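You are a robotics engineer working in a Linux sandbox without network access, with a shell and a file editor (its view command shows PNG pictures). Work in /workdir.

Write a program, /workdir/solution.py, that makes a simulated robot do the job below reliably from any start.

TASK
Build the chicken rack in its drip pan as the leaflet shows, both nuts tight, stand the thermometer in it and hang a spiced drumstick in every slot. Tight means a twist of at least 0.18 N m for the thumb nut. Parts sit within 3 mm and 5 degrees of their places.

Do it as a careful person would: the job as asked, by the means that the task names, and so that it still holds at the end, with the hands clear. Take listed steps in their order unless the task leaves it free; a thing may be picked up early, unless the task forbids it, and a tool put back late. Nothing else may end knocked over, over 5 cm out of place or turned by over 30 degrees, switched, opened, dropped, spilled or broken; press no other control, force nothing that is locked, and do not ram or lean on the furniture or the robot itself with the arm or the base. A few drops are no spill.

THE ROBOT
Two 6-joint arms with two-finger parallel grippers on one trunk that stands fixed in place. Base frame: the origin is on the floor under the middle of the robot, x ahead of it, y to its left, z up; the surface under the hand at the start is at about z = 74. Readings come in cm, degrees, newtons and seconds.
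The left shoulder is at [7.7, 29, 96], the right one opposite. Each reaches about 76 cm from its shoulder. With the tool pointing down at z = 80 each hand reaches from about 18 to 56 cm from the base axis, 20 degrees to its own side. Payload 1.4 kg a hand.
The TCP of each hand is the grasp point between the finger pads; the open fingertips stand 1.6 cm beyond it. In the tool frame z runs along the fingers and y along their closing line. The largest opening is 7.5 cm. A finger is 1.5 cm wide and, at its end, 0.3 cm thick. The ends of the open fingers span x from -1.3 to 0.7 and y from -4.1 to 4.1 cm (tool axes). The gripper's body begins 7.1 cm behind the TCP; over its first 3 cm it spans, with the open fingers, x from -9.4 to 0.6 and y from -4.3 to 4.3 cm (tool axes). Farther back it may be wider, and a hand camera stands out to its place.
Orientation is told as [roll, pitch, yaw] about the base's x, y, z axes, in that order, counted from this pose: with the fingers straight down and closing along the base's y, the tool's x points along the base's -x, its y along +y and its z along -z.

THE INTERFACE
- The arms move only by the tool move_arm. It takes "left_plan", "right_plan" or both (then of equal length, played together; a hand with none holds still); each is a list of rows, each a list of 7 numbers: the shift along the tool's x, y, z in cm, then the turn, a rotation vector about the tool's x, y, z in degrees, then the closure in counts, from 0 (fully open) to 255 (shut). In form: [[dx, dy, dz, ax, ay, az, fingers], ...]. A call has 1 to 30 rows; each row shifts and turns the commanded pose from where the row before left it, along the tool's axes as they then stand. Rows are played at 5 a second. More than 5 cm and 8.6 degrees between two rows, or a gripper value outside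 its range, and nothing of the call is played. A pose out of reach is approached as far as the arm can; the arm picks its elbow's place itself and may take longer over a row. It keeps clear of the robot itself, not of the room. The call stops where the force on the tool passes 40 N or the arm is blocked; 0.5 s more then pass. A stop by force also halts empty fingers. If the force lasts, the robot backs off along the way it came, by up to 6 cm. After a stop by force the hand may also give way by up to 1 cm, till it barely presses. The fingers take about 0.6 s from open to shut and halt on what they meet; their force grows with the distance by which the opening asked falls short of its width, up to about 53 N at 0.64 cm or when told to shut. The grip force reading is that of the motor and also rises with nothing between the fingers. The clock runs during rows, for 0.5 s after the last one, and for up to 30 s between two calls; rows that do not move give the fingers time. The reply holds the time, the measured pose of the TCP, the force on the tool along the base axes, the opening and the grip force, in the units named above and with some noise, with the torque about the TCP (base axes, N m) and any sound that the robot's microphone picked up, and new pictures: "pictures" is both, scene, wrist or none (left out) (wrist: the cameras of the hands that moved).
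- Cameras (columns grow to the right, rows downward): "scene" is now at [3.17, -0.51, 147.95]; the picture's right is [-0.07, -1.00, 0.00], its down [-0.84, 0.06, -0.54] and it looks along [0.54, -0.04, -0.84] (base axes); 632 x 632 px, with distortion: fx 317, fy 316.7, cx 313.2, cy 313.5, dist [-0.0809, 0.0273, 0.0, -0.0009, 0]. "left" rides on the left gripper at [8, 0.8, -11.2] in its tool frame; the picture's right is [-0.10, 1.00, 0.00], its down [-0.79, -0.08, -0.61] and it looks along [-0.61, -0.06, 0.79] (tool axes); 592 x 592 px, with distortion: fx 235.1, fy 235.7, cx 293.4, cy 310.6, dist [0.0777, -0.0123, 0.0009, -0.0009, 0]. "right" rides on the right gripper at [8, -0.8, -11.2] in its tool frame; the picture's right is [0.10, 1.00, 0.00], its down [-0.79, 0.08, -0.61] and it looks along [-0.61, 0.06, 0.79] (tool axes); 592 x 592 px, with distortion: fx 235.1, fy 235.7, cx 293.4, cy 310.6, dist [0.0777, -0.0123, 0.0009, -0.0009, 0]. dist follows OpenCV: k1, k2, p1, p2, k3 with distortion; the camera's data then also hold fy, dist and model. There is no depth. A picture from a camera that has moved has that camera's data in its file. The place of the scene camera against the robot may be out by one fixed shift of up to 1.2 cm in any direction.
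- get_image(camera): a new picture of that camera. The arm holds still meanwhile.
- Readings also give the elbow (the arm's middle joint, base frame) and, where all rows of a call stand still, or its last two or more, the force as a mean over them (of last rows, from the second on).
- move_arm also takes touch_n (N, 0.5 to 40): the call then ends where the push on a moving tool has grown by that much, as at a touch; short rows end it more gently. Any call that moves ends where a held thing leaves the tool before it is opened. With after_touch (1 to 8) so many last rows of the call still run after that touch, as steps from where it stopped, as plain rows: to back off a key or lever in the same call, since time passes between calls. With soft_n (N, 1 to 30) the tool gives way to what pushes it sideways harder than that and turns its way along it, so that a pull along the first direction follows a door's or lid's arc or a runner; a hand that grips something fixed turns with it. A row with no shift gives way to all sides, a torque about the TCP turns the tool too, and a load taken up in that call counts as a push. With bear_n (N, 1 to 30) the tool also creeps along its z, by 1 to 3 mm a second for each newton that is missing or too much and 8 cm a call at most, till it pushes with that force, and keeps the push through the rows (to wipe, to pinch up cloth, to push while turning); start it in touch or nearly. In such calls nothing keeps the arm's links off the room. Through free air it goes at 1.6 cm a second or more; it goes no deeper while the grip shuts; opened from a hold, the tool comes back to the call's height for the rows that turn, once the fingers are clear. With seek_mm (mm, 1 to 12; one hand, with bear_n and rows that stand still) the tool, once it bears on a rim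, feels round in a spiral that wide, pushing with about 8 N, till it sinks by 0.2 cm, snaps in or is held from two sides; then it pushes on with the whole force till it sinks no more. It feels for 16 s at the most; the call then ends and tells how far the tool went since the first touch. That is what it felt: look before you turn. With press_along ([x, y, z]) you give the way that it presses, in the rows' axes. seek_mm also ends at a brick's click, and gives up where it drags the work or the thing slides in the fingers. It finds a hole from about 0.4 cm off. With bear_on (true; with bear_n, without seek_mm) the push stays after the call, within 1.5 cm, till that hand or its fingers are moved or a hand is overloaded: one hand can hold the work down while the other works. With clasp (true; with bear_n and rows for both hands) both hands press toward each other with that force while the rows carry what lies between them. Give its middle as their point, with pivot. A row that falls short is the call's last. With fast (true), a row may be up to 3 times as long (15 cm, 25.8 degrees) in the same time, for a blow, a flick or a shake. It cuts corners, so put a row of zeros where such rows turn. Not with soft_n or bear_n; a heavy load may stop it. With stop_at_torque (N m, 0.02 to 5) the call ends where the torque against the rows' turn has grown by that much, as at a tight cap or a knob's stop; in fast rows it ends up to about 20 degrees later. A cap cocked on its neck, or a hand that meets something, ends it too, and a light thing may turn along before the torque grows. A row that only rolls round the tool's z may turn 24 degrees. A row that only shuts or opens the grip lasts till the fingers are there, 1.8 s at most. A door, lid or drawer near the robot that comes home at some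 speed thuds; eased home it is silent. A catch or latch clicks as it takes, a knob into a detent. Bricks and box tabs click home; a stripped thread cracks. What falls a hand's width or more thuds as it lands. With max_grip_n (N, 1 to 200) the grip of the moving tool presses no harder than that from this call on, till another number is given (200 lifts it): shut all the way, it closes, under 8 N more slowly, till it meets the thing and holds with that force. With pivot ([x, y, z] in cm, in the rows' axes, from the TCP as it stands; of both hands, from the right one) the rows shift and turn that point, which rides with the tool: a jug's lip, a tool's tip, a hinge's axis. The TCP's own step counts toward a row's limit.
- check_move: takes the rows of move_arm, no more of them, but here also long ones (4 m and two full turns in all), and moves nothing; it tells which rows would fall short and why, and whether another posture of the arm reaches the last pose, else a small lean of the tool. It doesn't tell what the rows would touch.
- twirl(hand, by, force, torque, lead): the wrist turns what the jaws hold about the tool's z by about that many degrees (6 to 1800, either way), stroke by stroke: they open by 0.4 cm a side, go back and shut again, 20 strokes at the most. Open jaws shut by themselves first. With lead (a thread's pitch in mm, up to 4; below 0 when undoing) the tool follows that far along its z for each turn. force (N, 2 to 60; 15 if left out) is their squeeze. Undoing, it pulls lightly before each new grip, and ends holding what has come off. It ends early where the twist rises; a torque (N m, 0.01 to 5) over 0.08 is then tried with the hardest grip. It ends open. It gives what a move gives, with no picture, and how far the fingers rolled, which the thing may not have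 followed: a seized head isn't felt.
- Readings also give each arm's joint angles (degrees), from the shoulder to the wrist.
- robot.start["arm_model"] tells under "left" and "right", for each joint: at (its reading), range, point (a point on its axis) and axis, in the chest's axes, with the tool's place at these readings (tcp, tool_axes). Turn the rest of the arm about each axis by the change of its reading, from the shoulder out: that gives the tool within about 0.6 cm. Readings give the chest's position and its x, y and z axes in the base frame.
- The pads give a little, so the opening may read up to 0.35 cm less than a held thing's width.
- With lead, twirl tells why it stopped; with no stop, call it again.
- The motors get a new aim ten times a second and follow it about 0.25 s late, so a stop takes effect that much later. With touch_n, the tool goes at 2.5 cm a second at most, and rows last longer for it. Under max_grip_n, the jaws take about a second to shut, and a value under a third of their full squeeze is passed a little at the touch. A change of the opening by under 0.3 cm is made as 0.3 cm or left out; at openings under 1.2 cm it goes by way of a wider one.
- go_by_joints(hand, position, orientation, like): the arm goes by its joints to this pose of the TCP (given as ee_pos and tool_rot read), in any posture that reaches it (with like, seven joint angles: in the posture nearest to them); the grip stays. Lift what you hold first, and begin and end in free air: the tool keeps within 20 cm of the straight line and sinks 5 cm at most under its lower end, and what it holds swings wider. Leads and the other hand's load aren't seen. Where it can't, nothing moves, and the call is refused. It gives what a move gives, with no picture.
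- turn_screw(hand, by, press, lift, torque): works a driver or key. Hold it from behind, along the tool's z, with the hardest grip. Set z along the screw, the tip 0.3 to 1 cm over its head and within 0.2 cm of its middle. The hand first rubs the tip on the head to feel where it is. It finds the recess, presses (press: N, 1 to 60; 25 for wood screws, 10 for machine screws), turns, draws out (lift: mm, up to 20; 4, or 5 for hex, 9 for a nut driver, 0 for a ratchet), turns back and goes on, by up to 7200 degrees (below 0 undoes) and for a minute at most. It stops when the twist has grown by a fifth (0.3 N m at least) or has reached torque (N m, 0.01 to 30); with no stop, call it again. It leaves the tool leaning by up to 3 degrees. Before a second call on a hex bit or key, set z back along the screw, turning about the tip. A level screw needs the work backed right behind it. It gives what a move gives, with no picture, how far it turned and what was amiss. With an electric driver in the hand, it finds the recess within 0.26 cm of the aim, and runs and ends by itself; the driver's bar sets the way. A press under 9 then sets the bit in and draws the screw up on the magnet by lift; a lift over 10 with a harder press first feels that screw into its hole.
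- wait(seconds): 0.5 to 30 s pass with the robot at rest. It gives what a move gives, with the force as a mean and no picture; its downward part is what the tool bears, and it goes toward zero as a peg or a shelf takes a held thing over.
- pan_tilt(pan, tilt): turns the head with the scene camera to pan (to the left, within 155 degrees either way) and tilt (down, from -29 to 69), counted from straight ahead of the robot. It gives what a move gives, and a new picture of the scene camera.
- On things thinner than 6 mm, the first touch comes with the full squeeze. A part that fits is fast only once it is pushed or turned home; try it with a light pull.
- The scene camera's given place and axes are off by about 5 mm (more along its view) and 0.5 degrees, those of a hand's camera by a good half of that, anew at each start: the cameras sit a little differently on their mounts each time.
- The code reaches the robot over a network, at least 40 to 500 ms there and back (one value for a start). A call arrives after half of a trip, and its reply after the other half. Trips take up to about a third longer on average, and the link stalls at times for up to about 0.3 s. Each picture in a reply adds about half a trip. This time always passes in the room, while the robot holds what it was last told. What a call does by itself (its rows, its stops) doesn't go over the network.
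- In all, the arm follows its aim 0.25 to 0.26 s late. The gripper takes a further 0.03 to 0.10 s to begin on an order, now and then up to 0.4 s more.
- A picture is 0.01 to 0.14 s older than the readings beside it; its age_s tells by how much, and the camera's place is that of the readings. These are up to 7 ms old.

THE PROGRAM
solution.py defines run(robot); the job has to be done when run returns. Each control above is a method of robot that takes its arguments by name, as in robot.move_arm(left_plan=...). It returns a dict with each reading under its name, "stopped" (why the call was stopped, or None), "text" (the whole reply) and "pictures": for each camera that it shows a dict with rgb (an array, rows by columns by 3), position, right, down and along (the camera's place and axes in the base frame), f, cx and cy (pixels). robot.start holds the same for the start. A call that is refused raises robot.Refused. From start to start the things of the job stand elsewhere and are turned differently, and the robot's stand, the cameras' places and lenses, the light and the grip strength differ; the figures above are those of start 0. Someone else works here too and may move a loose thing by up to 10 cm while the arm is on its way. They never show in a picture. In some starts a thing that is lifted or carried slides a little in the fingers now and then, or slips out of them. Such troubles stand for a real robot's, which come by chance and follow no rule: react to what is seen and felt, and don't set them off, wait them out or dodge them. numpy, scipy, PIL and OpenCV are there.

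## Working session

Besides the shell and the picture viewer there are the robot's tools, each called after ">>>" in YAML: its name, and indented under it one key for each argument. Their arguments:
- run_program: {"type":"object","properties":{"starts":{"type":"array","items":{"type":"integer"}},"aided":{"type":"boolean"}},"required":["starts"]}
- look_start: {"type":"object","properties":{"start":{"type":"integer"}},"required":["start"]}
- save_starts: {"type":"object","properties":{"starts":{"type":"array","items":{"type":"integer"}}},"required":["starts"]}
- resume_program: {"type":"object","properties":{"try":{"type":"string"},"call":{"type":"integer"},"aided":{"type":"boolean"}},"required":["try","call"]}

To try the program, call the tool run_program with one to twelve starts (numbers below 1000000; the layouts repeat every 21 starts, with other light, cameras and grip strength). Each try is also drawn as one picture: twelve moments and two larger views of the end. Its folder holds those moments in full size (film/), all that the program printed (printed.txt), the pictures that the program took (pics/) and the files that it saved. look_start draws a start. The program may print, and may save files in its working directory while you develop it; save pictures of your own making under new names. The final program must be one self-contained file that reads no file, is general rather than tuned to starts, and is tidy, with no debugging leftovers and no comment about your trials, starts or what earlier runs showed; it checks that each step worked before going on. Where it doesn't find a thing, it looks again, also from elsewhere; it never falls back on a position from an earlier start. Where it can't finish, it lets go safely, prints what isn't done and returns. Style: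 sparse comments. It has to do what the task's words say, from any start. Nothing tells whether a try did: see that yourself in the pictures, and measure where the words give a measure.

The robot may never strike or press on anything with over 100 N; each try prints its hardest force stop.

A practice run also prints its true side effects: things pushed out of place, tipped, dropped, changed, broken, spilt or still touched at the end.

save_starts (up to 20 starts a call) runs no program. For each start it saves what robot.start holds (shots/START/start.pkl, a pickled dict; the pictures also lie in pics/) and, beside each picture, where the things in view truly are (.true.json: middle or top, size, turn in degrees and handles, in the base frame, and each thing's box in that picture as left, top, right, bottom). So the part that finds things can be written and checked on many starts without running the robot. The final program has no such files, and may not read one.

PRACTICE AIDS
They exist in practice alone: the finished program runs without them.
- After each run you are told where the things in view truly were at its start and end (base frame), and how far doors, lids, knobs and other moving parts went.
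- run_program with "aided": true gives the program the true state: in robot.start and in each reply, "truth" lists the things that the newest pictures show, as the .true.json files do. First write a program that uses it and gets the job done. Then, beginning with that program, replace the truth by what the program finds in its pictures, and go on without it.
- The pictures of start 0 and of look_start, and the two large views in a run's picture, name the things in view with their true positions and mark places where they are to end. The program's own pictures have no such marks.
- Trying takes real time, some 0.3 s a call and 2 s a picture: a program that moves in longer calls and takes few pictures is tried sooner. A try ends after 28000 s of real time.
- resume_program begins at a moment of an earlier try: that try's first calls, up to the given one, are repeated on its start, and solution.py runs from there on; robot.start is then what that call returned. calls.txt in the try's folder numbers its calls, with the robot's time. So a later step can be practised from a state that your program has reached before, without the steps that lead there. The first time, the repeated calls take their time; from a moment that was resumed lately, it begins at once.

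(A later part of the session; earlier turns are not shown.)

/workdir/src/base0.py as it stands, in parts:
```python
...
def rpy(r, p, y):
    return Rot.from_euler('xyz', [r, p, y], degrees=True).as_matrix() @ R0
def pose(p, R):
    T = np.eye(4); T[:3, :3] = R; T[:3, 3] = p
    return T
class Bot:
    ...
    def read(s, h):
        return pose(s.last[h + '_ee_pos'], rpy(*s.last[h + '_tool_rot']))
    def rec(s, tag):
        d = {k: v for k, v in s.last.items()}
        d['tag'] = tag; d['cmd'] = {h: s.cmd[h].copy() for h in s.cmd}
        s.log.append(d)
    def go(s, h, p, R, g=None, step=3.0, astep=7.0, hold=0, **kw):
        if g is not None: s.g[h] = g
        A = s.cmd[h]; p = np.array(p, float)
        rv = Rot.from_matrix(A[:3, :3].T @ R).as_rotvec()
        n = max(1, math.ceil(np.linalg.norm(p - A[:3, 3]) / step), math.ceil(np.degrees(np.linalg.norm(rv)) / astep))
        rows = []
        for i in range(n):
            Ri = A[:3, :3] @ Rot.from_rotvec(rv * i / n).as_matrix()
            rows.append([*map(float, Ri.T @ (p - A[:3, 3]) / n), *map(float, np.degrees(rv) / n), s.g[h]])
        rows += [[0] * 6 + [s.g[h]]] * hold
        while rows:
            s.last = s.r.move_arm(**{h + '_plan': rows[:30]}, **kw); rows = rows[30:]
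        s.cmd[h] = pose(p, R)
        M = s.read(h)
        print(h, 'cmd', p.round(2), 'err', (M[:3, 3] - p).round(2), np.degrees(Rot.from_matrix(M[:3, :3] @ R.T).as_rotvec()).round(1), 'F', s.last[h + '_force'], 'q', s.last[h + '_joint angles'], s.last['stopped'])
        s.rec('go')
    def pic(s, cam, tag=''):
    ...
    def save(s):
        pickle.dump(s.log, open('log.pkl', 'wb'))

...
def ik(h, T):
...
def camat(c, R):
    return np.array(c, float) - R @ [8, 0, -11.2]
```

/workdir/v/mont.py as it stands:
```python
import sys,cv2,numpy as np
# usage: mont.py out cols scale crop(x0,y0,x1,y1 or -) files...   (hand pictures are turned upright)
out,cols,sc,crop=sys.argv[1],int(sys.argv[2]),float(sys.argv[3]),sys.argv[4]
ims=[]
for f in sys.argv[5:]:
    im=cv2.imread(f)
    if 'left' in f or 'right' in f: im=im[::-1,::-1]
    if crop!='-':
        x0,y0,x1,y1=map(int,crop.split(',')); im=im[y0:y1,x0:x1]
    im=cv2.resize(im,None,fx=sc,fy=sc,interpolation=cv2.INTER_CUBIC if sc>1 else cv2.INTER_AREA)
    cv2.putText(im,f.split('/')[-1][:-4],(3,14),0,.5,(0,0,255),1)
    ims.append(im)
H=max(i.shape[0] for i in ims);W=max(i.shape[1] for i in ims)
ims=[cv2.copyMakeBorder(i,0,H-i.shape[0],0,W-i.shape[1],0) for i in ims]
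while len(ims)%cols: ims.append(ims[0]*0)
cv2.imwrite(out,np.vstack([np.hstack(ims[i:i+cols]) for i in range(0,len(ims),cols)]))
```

View /workdir/v/a.png

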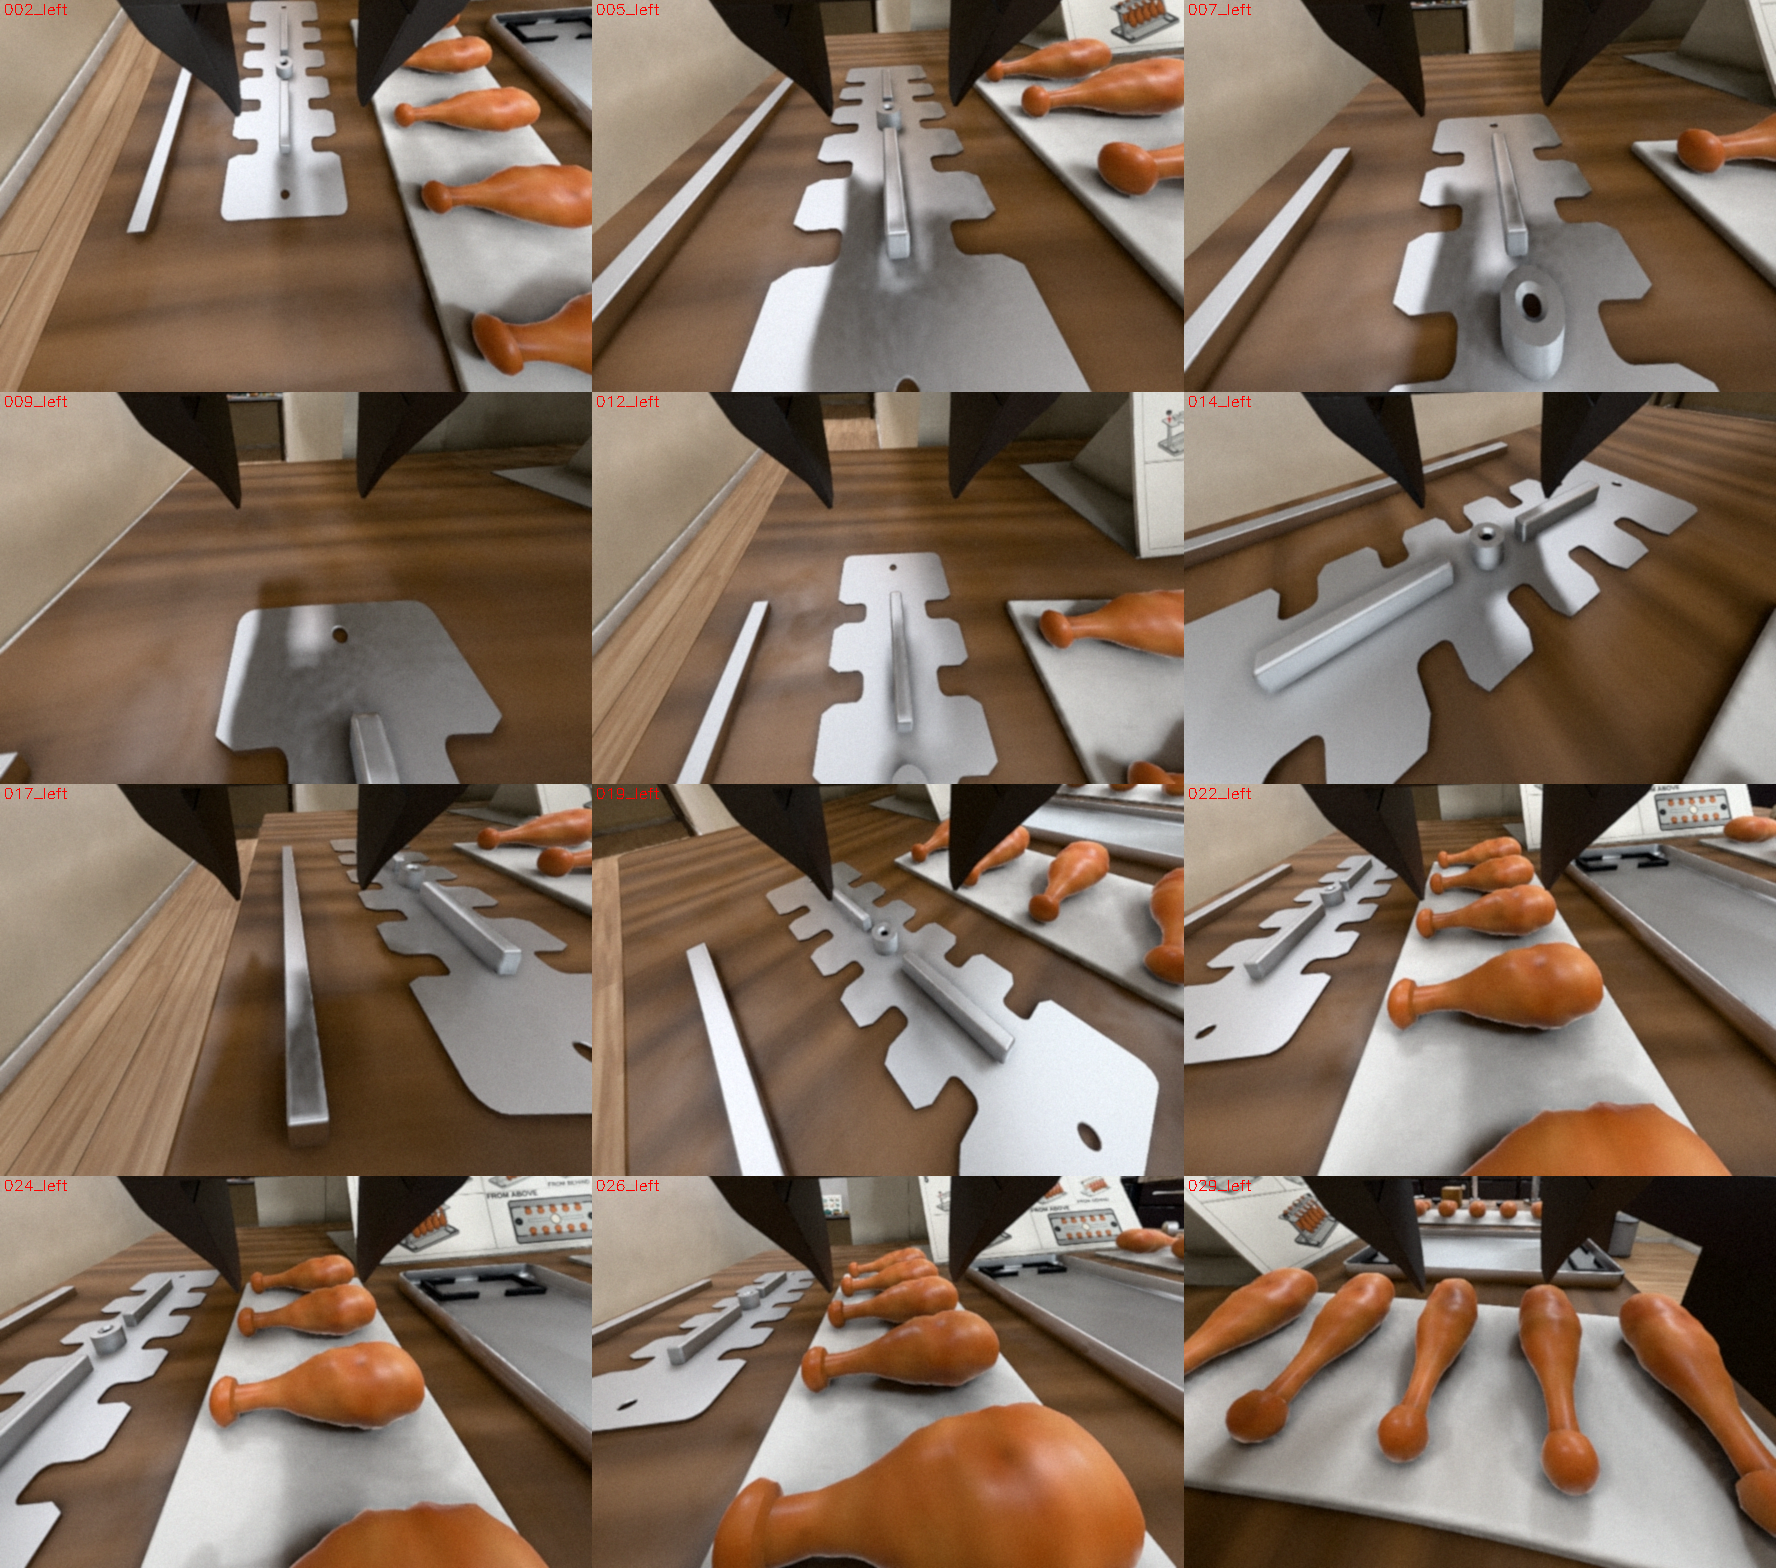

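```bash
cd /workdir; python3 - <<'E'
import pickle
L=pickle.load(open('runs/004_start18/log.pkl','rb'))
seen=set()
for d in L:
    for l in d['text'].split('\n'):
        if not any(l.startswith(k) for k in ['time','left_','right_','chest','head','left joints','right joints']) and l not in seen:
            seen.add(l); print(d['time'],l[:500])
E
python3 v/mont.py v/a.png 2 1.3 0,100,592,592 $(ls runs/004_start18/pics/*right.png | tail -n +2 | head -4)
```

```text
2.9 taken
27.6 left hand out of reach, approached as far as the arm can: row 4 (row 4: the arm would meet the robot's body; short by 1.1 cm and 1.0 degrees)
44.1 stops so far: 1, the hardest at 43 N
44.1 stopped in row 8 (right hand): the force on the tool passed its limit at 43 N (the readings are from after the stop); the commanded pose is now the measured one
46.0 stops so far: 2, the hardest at 43 N
46.0 stopped in row 5 (right hand): the force on the tool passed its limit at 40 N (the readings are from after the stop); the commanded pose is now the measured one
80.0 right hand out of reach, approached as far as the arm can: row 5 (row 5: joint 4 at its end (1 is at the shoulder); short by 0.4 cm and 2.0 degrees)
81.2 right hand out of reach, approached as far as the arm can: row 1 (row 1: joint 4 at its end (1 is at the shoulder); short by 2.5 cm and 6.0 degrees)
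82.3 right hand out of reach, approached as far as the arm can: row 2 (row 2: the arm would meet the robot's body; short by 1.0 cm and 0.0 degrees)
83.5 right hand out of reach, approached as far as the arm can: row 1 (row 1: the arm would meet the robot's body; short by 1.0 cm and 6.0 degrees)
85.1 right hand out of reach, approached as far as the arm can: row 3 (row 3: joint 4 at its end (1 is at the shoulder); short by 1.3 cm and 0.0 degrees)
```

View /workdir/v/a.png

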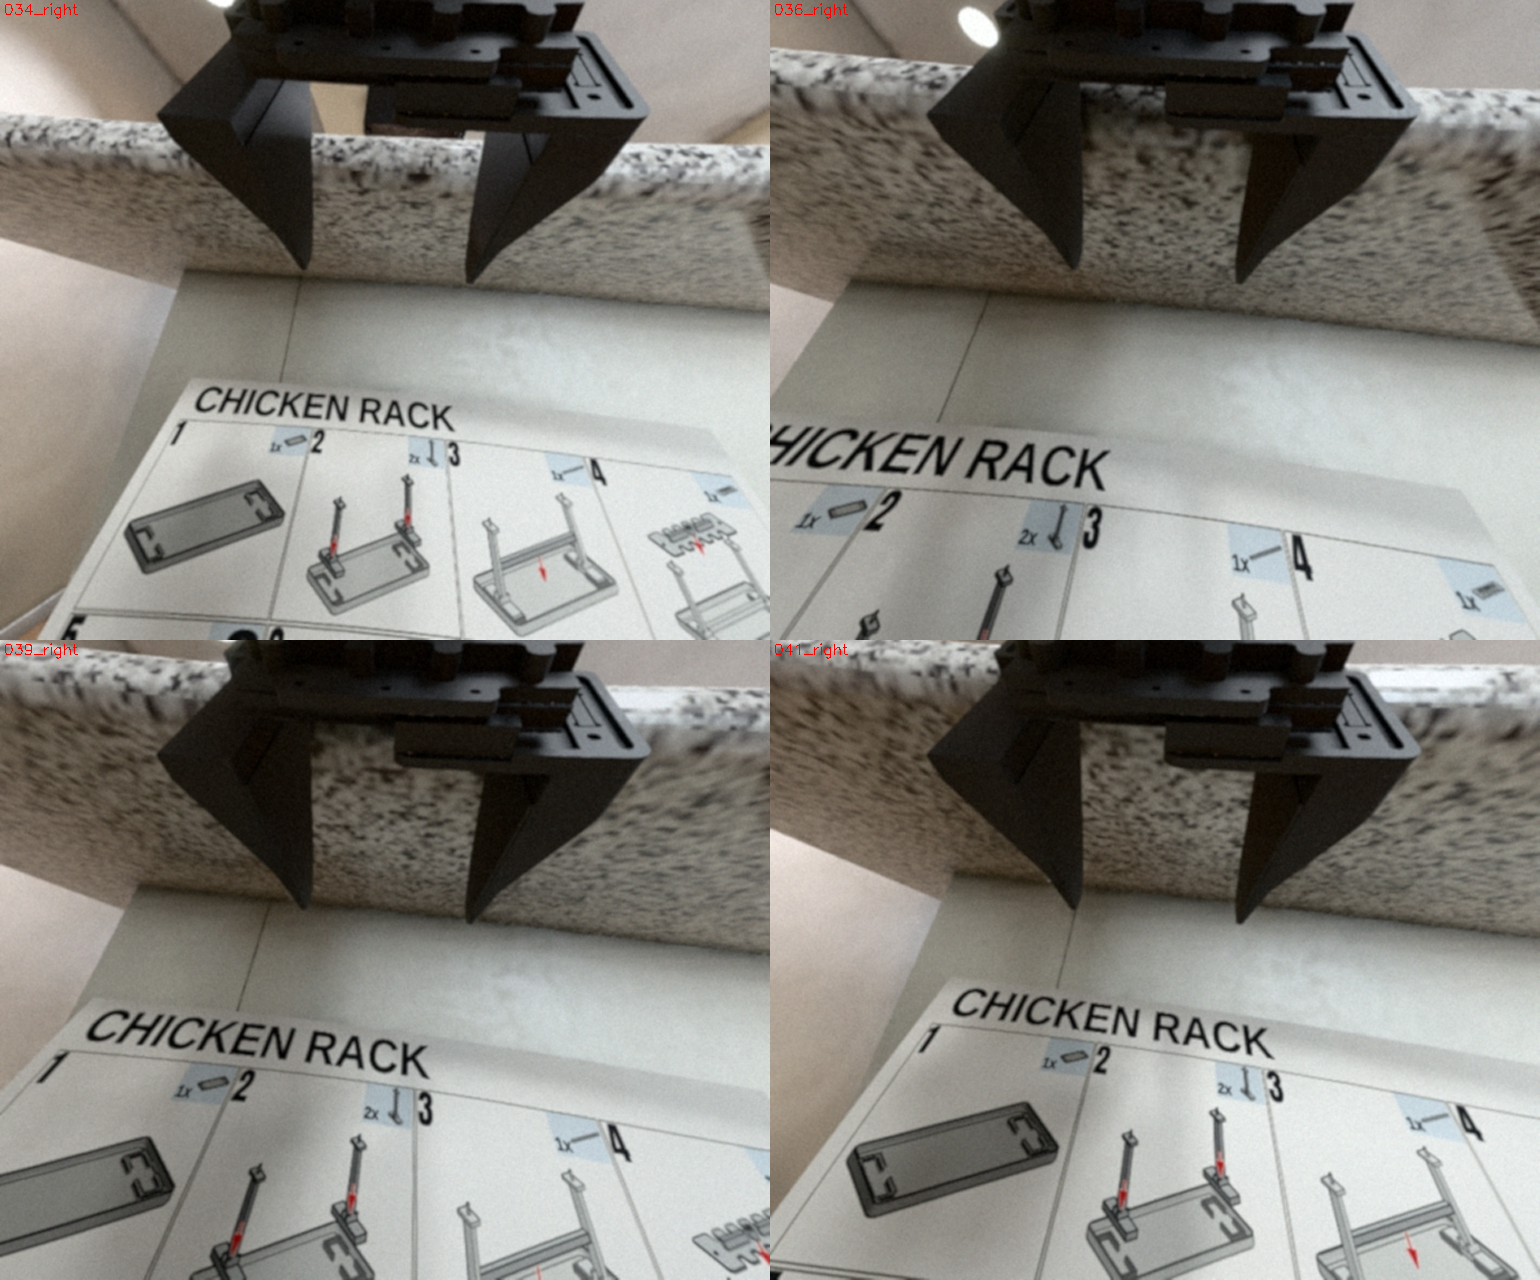

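```bash
cd /workdir
python3 - <<'E'
s=open('/workdir/src/base0.py').read()
s=s.replace("        M = s.read(h)\n","        M = s.read(h)\n        if s.last['stopped'] or 'out of reach' in s.last['text']: s.cmd[h] = M\n")
open('/workdir/src/base0.py','w').write(s)
E
cat src/base0.py > solution.py; cat >> solution.py <<'E'
def run(robot):
    b = Bot(robot)
    b.rec('start')
    def tour(h, L):
        for c, o, pic in L:
            R = rpy(*o); p = camat(c, R)
            if ik(h, pose(p, R)) is None:
                print('unreachable', c, o); continue
            b.go(h, p, R, hold=2 if pic else 0)
            if pic: b.pic(h, pic)
    tour('left', [((20, 48, 110), (0, 0, 0), '')])
    tour('right', [((30, -10, 104), (0, -20, 0), ''), ((46, -8, 97), (0, -55, 10), 'leaf'), ((46, -16, 97), (0, -55, 0), 'leaf'),
                   ((40, -6, 100), (0, -40, 10), ''), ((34, -4, 97), (0, -15, 0), 'pan'), ((22, -4, 87), (0, -30, 0), 'pan'), ((20, -7, 86), (0, -30, 0), 'pan'),
                   ((38, -7, 86), (0, -25, 0), 'pan'), ((24, -14, 88), (0, -30, 60), 'pan'), ((24, -20, 100), (0, -20, 0), ''),
                   ((27, -29, 100), (0, -35, -40), 'up'), ((34, -33, 100), (0, -40, -40), 'up'), ((37, -43, 100), (0, -40, -10), 'up'), ((42, -43, 100), (0, -40, -10), 'up'),
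                   ((20, -44, 101), (0, -35, -30), 'up'), ((24, -30, 101), (0, -35, -80), 'up'), ((22, -22, 100), (0, -20, -50), ''), ((25, -24, 92), (0, -20, -50), 'up'), 
                   ((33, -28, 90), (0, -25, -10), 'up'), ((40, -30, 90), (0, -25, 0), 'up'), ((48, -31, 88), (0, -35, 0), 'up'), ((54, -31, 87), (0, -35, -10), 'up'), ((58, -34, 86), (0, -38, -20), 'up'),((48, -31, 88), (0, -35, 0), ''), ((30, -28, 92), (0, -25, 10), '')])
    b.save()
E
```

```text
(no output)
```

>>> run_program:
  starts: [18]
  aided: true

```text
start 18: the program ran to its end; ended at 57 s after 43 calls; force stops 0; side effects: none; picture: runs/005_start18/film.png
truly, at the start (base frame, cm): drip pan middle [37.3, -1.6, 75.0], turned -89.0 degrees; rack upright middle [25.3, -45.1, 82.2], turned -70.0 degrees; rack upright middle [43.4, -42.5, 82.2], turned -77.0 degrees; cross brace middle [44.3, 45.6, 74.6], turned -91.0 degrees; slotted rail middle [46.4, 34.6, 75.0], turned -93.0 degrees; oven thermometer middle [63.8, -45.3, 75.8], turned 141.0 degrees; spiced drumstick middle [24.4, 19.3, 76.5], turned 177.0 degrees; spiced drumstick middle [31.4, 19.0, 76.5], turned 177.0 degrees; spiced drumstick middle [38.4, 18.6, 76.5], turned 177.0 degrees; spiced drumstick middle [45.4, 18.3, 76.5], turned 177.0 degrees; spiced drumstick middle [52.4, 18.0, 76.5], turned 177.0 degrees; spiced drumstick middle [26.5, -26.1, 76.5], turned 1.0 degrees; spiced drumstick middle [33.5, -26.0, 76.5], turned 1.0 degrees; spiced drumstick middle [40.5, -25.9, 76.5], turned 1.0 degrees; spiced drumstick middle [47.5, -25.7, 76.5], turned 1.0 degrees; spiced drumstick middle [54.5, -25.6, 76.5], turned 1.0 degrees
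truly, at the end (base frame, cm): drip pan middle [37.3, -1.6, 75.0], turned -89.0 degrees; rack upright middle [25.3, -45.1, 82.2], turned -70.0 degrees; rack upright middle [43.4, -42.5, 82.2], turned -77.0 degrees; cross brace middle [44.3, 45.6, 74.6], turned -91.0 degrees; slotted rail middle [46.4, 34.6, 75.0], turned -93.0 degrees; oven thermometer middle [63.8, -45.3, 75.8], turned 141.0 degrees; spiced drumstick middle [24.4, 19.3, 76.5], turned 177.0 degrees; spiced drumstick middle [31.4, 19.0, 76.5], turned 177.0 degrees; spiced drumstick middle [38.4, 18.6, 76.5], turned 177.0 degrees; spiced drumstick middle [45.4, 18.3, 76.5], turned 177.0 degrees; spiced drumstick middle [52.4, 18.0, 76.5], turned 177.0 degrees; spiced drumstick middle [26.5, -26.1, 76.5], turned 1.0 degrees; spiced drumstick middle [33.5, -26.0, 76.5], turned 1.0 degrees; spiced drumstick middle [40.5, -25.9, 76.5], turned 1.0 degrees; spiced drumstick middle [47.5, -25.7, 76.5], turned 1.0 degrees; spiced drumstick middle [54.5, -25.6, 76.5], turned 1.0 degrees
 [46.6, 20.4, 0.0, 127.0, 12.1, 110.8, 42.5] None
right cmd [49.98 -7.   79.23] err [0.1  0.19 0.55] [ 0.3 -1.4 -0.6] F [-3.0, -0.7, 0.0] q [29.7, 46.2, 0.0, 83.0, 27.5, 102.7, 27.7] None
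right cmd [30.26 -3.15 82.3 ] err [ 0.18 -0.44 -0.5 ] [-1.2  0.8 -1.4] F [0.9, 1.8, 0.2] q [45.7, 16.1, 0.0, 127.9, 8.2, 83.8, -11.4] None
right cmd [ 35.35 -20.    92.21] err [-0.17  0.35 -0.88] [-0.1  0.6  1.9] F [0.0, -0.4, -0.8] q [20.4, 2.3, 0.0, 117.3, 42.0, 96.1, 17.5] None
right cmd [ 36.94 -37.34  95.41] err [ 0.1   0.48 -0.22] [0.5 1.3 1.4] F [1.9, 0.0, 0.7] q [-7.0, -7.7, 0.0, 121.2, 37.1, 107.2, 26.9] None
right cmd [ 44.21 -41.57  96.56] err [-0.54  0.76 -0.4 ] [0.9 0.9 0.4] F [-1.2, 0.6, 0.2] q [-11.1, 3.9, 0.0, 109.9, 31.1, 107.3, 23.0] None
right cmd [ 50.13 -45.31  96.56] err [-0.14  0.25  0.22] [-0.3 -0.6 -0.6] F [-2.6, 0.1, -0.7] q [-20.4, 16.1, 0.0, 95.5, 28.2, 83.8, -7.6] None
right cmd [ 55.13 -45.31  96.56] err [-0.11 -0.02  0.36] [-0.2 -1.   0.6] F [-2.7, 0.0, -0.9] q [-18.7, 26.7, 0.0, 80.7, 32.0, 84.0, -7.1] None
right cmd [ 31.24 -50.49  96.41] err [ 0.61 -0.32  0.24] [-0.8 -0.4 -0.1] F [1.1, -0.6, 0.2] q [-40.5, -9.1, 0.0, 120.5, 33.3, 84.4, -8.7] None
right cmd [ 26.25 -42.78  96.41] err [ 0.28 -0.04 -0.25] [0.5 0.  0.8] F [0.3, -0.4, -0.4] q [-20.2, -19.9, 0.0, 127.0, 53.3, 119.0, 54.0] None
right cmd [ 29.29 -30.69  92.21] err [-0.02 -0.6   0.44] [-1.1 -0.3 -1.8] F [0.2, -0.1, 0.1] q [0.6, -13.6, 0.0, 128.1, 52.7, 106.7, 50.4] None
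right cmd [ 32.29 -32.69  84.21] err [0.21 0.01 0.54] [-0.5 -0.5 -0.2] F [0.1, 0.8, -0.2] q [-3.1, 0.3, 0.0, 135.5, 29.7, 104.9, 45.2] None
right cmd [ 44.8  -30.08  83.23] err [-0.64 -0.29  0.12] [-0.2  0.6 -1.3] F [-1.7, 0.8, -1.1] q [0.5, 20.3, 0.0, 116.2, 19.5, 95.1, 10.6] None
right cmd [ 51.98 -30.    83.23] err [-0.01  0.08  0.51] [-0.  -0.8 -0.6] F [-1.3, -0.3, -0.1] q [0.2, 33.7, 0.0, 95.2, 25.4, 90.4, 0.7] None
right cmd [ 60.98 -31.    83.41] err [-0.63  0.46  0.39] [-0.2  0.7 -0.1] F [-2.1, 0.4, 0.0] q [-0.6, 45.0, 0.0, 78.5, 22.1, 89.9, -0.5] None
right cmd [ 66.78 -33.25  82.41] err [0.72 1.09 2.23] [ 0.7 -2.8  2. ] F [-3.8, -0.1, 3.0] q [-1.6, 61.5, 0.0, 47.3, 33.5, 93.0, 5.7] None
unreachable (58, -34, 86) (0, -38, -20)
right cmd [ 60.98 -31.    83.41] err [-0.51 -0.3  -1.01] [-0.1  2.4 -1.8] F [2.4, -0.3, 1.8] q [-1.3, 47.9, 0.0, 76.0, 23.6, 90.4, 0.3] None
right cmd [ 41.8  -25.92  85.23] err [ 0.7  -0.22 -0.27] [-0.2 -0.3 -1. ] F [0.3, 0.5, -0.7] q [5.9, 14.9, 0.0, 119.8, 20.1, 88.9, -2.9] None
```

```bash
cd /workdir; python3 v/mont.py v/a.png 3 0.9 0,200,592,592 $(ls runs/005_start18/pics/*right.png | tail -n +2 | tail -11) runs/005_start18/pics/005_right.png; ls runs/005_start18/pics/*right.png | tr '\n' ' '
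```

```text
runs/005_start18/pics/000_right.png runs/005_start18/pics/005_right.png runs/005_start18/pics/007_right.png runs/005_start18/pics/011_right.png runs/005_start18/pics/013_right.png runs/005_start18/pics/015_right.png runs/005_start18/pics/018_right.png runs/005_start18/pics/020_right.png runs/005_start18/pics/024_right.png runs/005_start18/pics/026_right.png runs/005_start18/pics/029_right.png runs/005_start18/pics/031_right.png runs/005_start18/pics/033_right.png runs/005_start18/pics/036_right.png runs/005_start18/pics/040_right.png runs/005_start18/pics/042_right.png runs/005_start18/pics/044_right.png runs/005_start18/pics/047_right.png runs/005_start18/pics/049_right.png 
```

View /workdir/v/a.png

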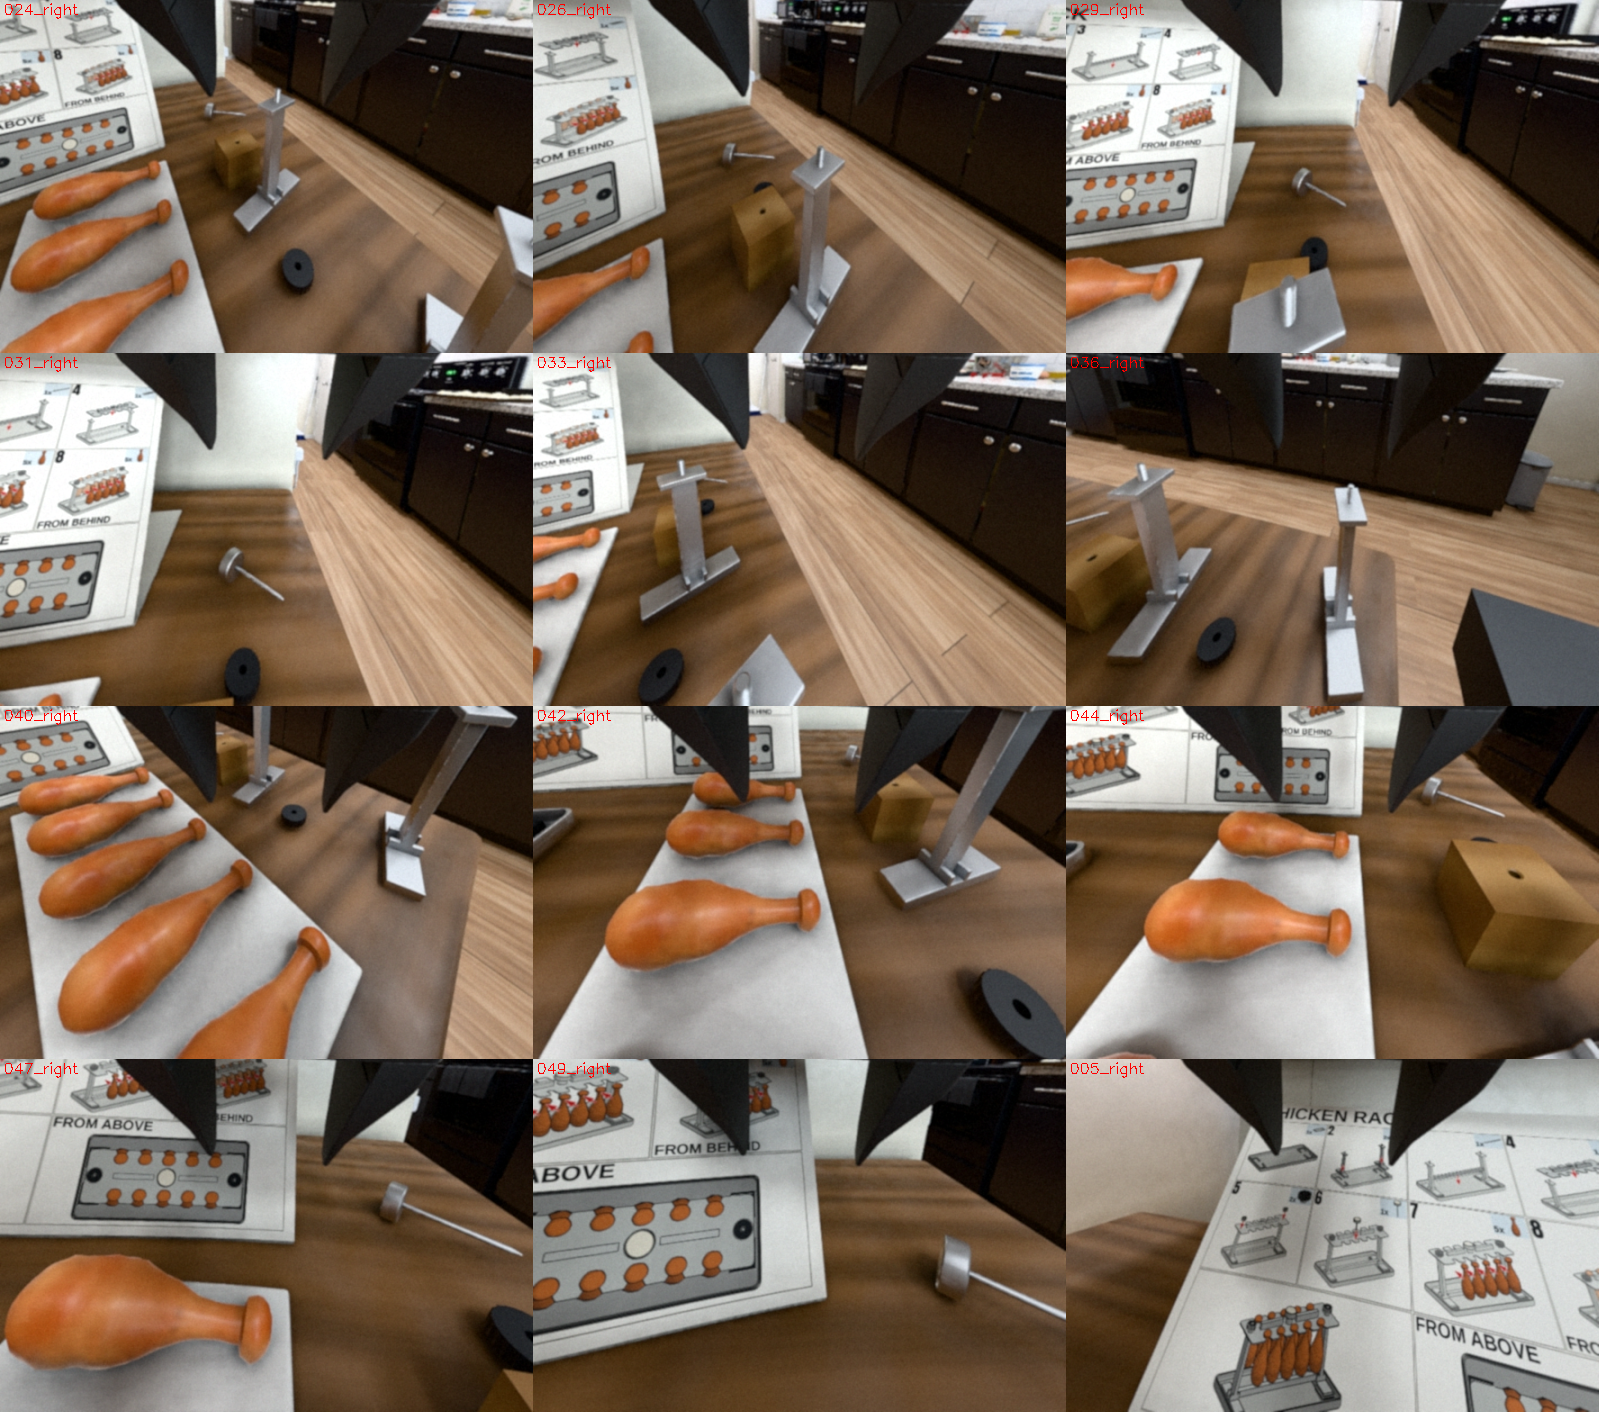

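```bash
cd /workdir; cat > v/crops.py <<'E'
import sys,cv2,numpy as np
# usage: crops.py out cols size file:cx,cy,half ...  (upright coordinates)
out,cols,S=sys.argv[1],int(sys.argv[2]),int(sys.argv[3]); ims=[]
for a in sys.argv[4:]:
    f,c=a.split(':'); x,y,h=map(int,c.split(',')[:3]); im=cv2.imread(f)
    if 'left' in f or 'right' in f: im=im[::-1,::-1]
    im=cv2.copyMakeBorder(im,h,h,h,h,0)[y:y+2*h,x:x+2*h]
    if c.count(',')>2: im=(255*(im/255.)**float(c.split(',')[3])).astype(np.uint8)
    im=cv2.resize(im,(S,S),interpolation=cv2.INTER_CUBIC); cv2.putText(im,f.split('/')[-1][:-4],(3,14),0,.5,(0,0,255),1); ims.append(im)
while len(ims)%cols: ims.append(ims[0]*0)
cv2.imwrite(out,np.vstack([np.hstack(ims[i:i+cols]) for i in range(0,len(ims),cols)]))
E
P=runs/005_start18/pics; python3 v/crops.py v/a.png 3 450 $P/042_right.png:452,365,75 $P/036_right.png:310,490,90 $P/036_right.png:100,350,50 $P/040_right.png:310,310,45,0.5 $P/029_right.png:250,530,62 $P/026_right.png:320,390,40 $P/013_right.png:296,440,150 $P/018_right.png:296,400,150 $P/011_right.png:296,400,190
```

```text
(no output)
```

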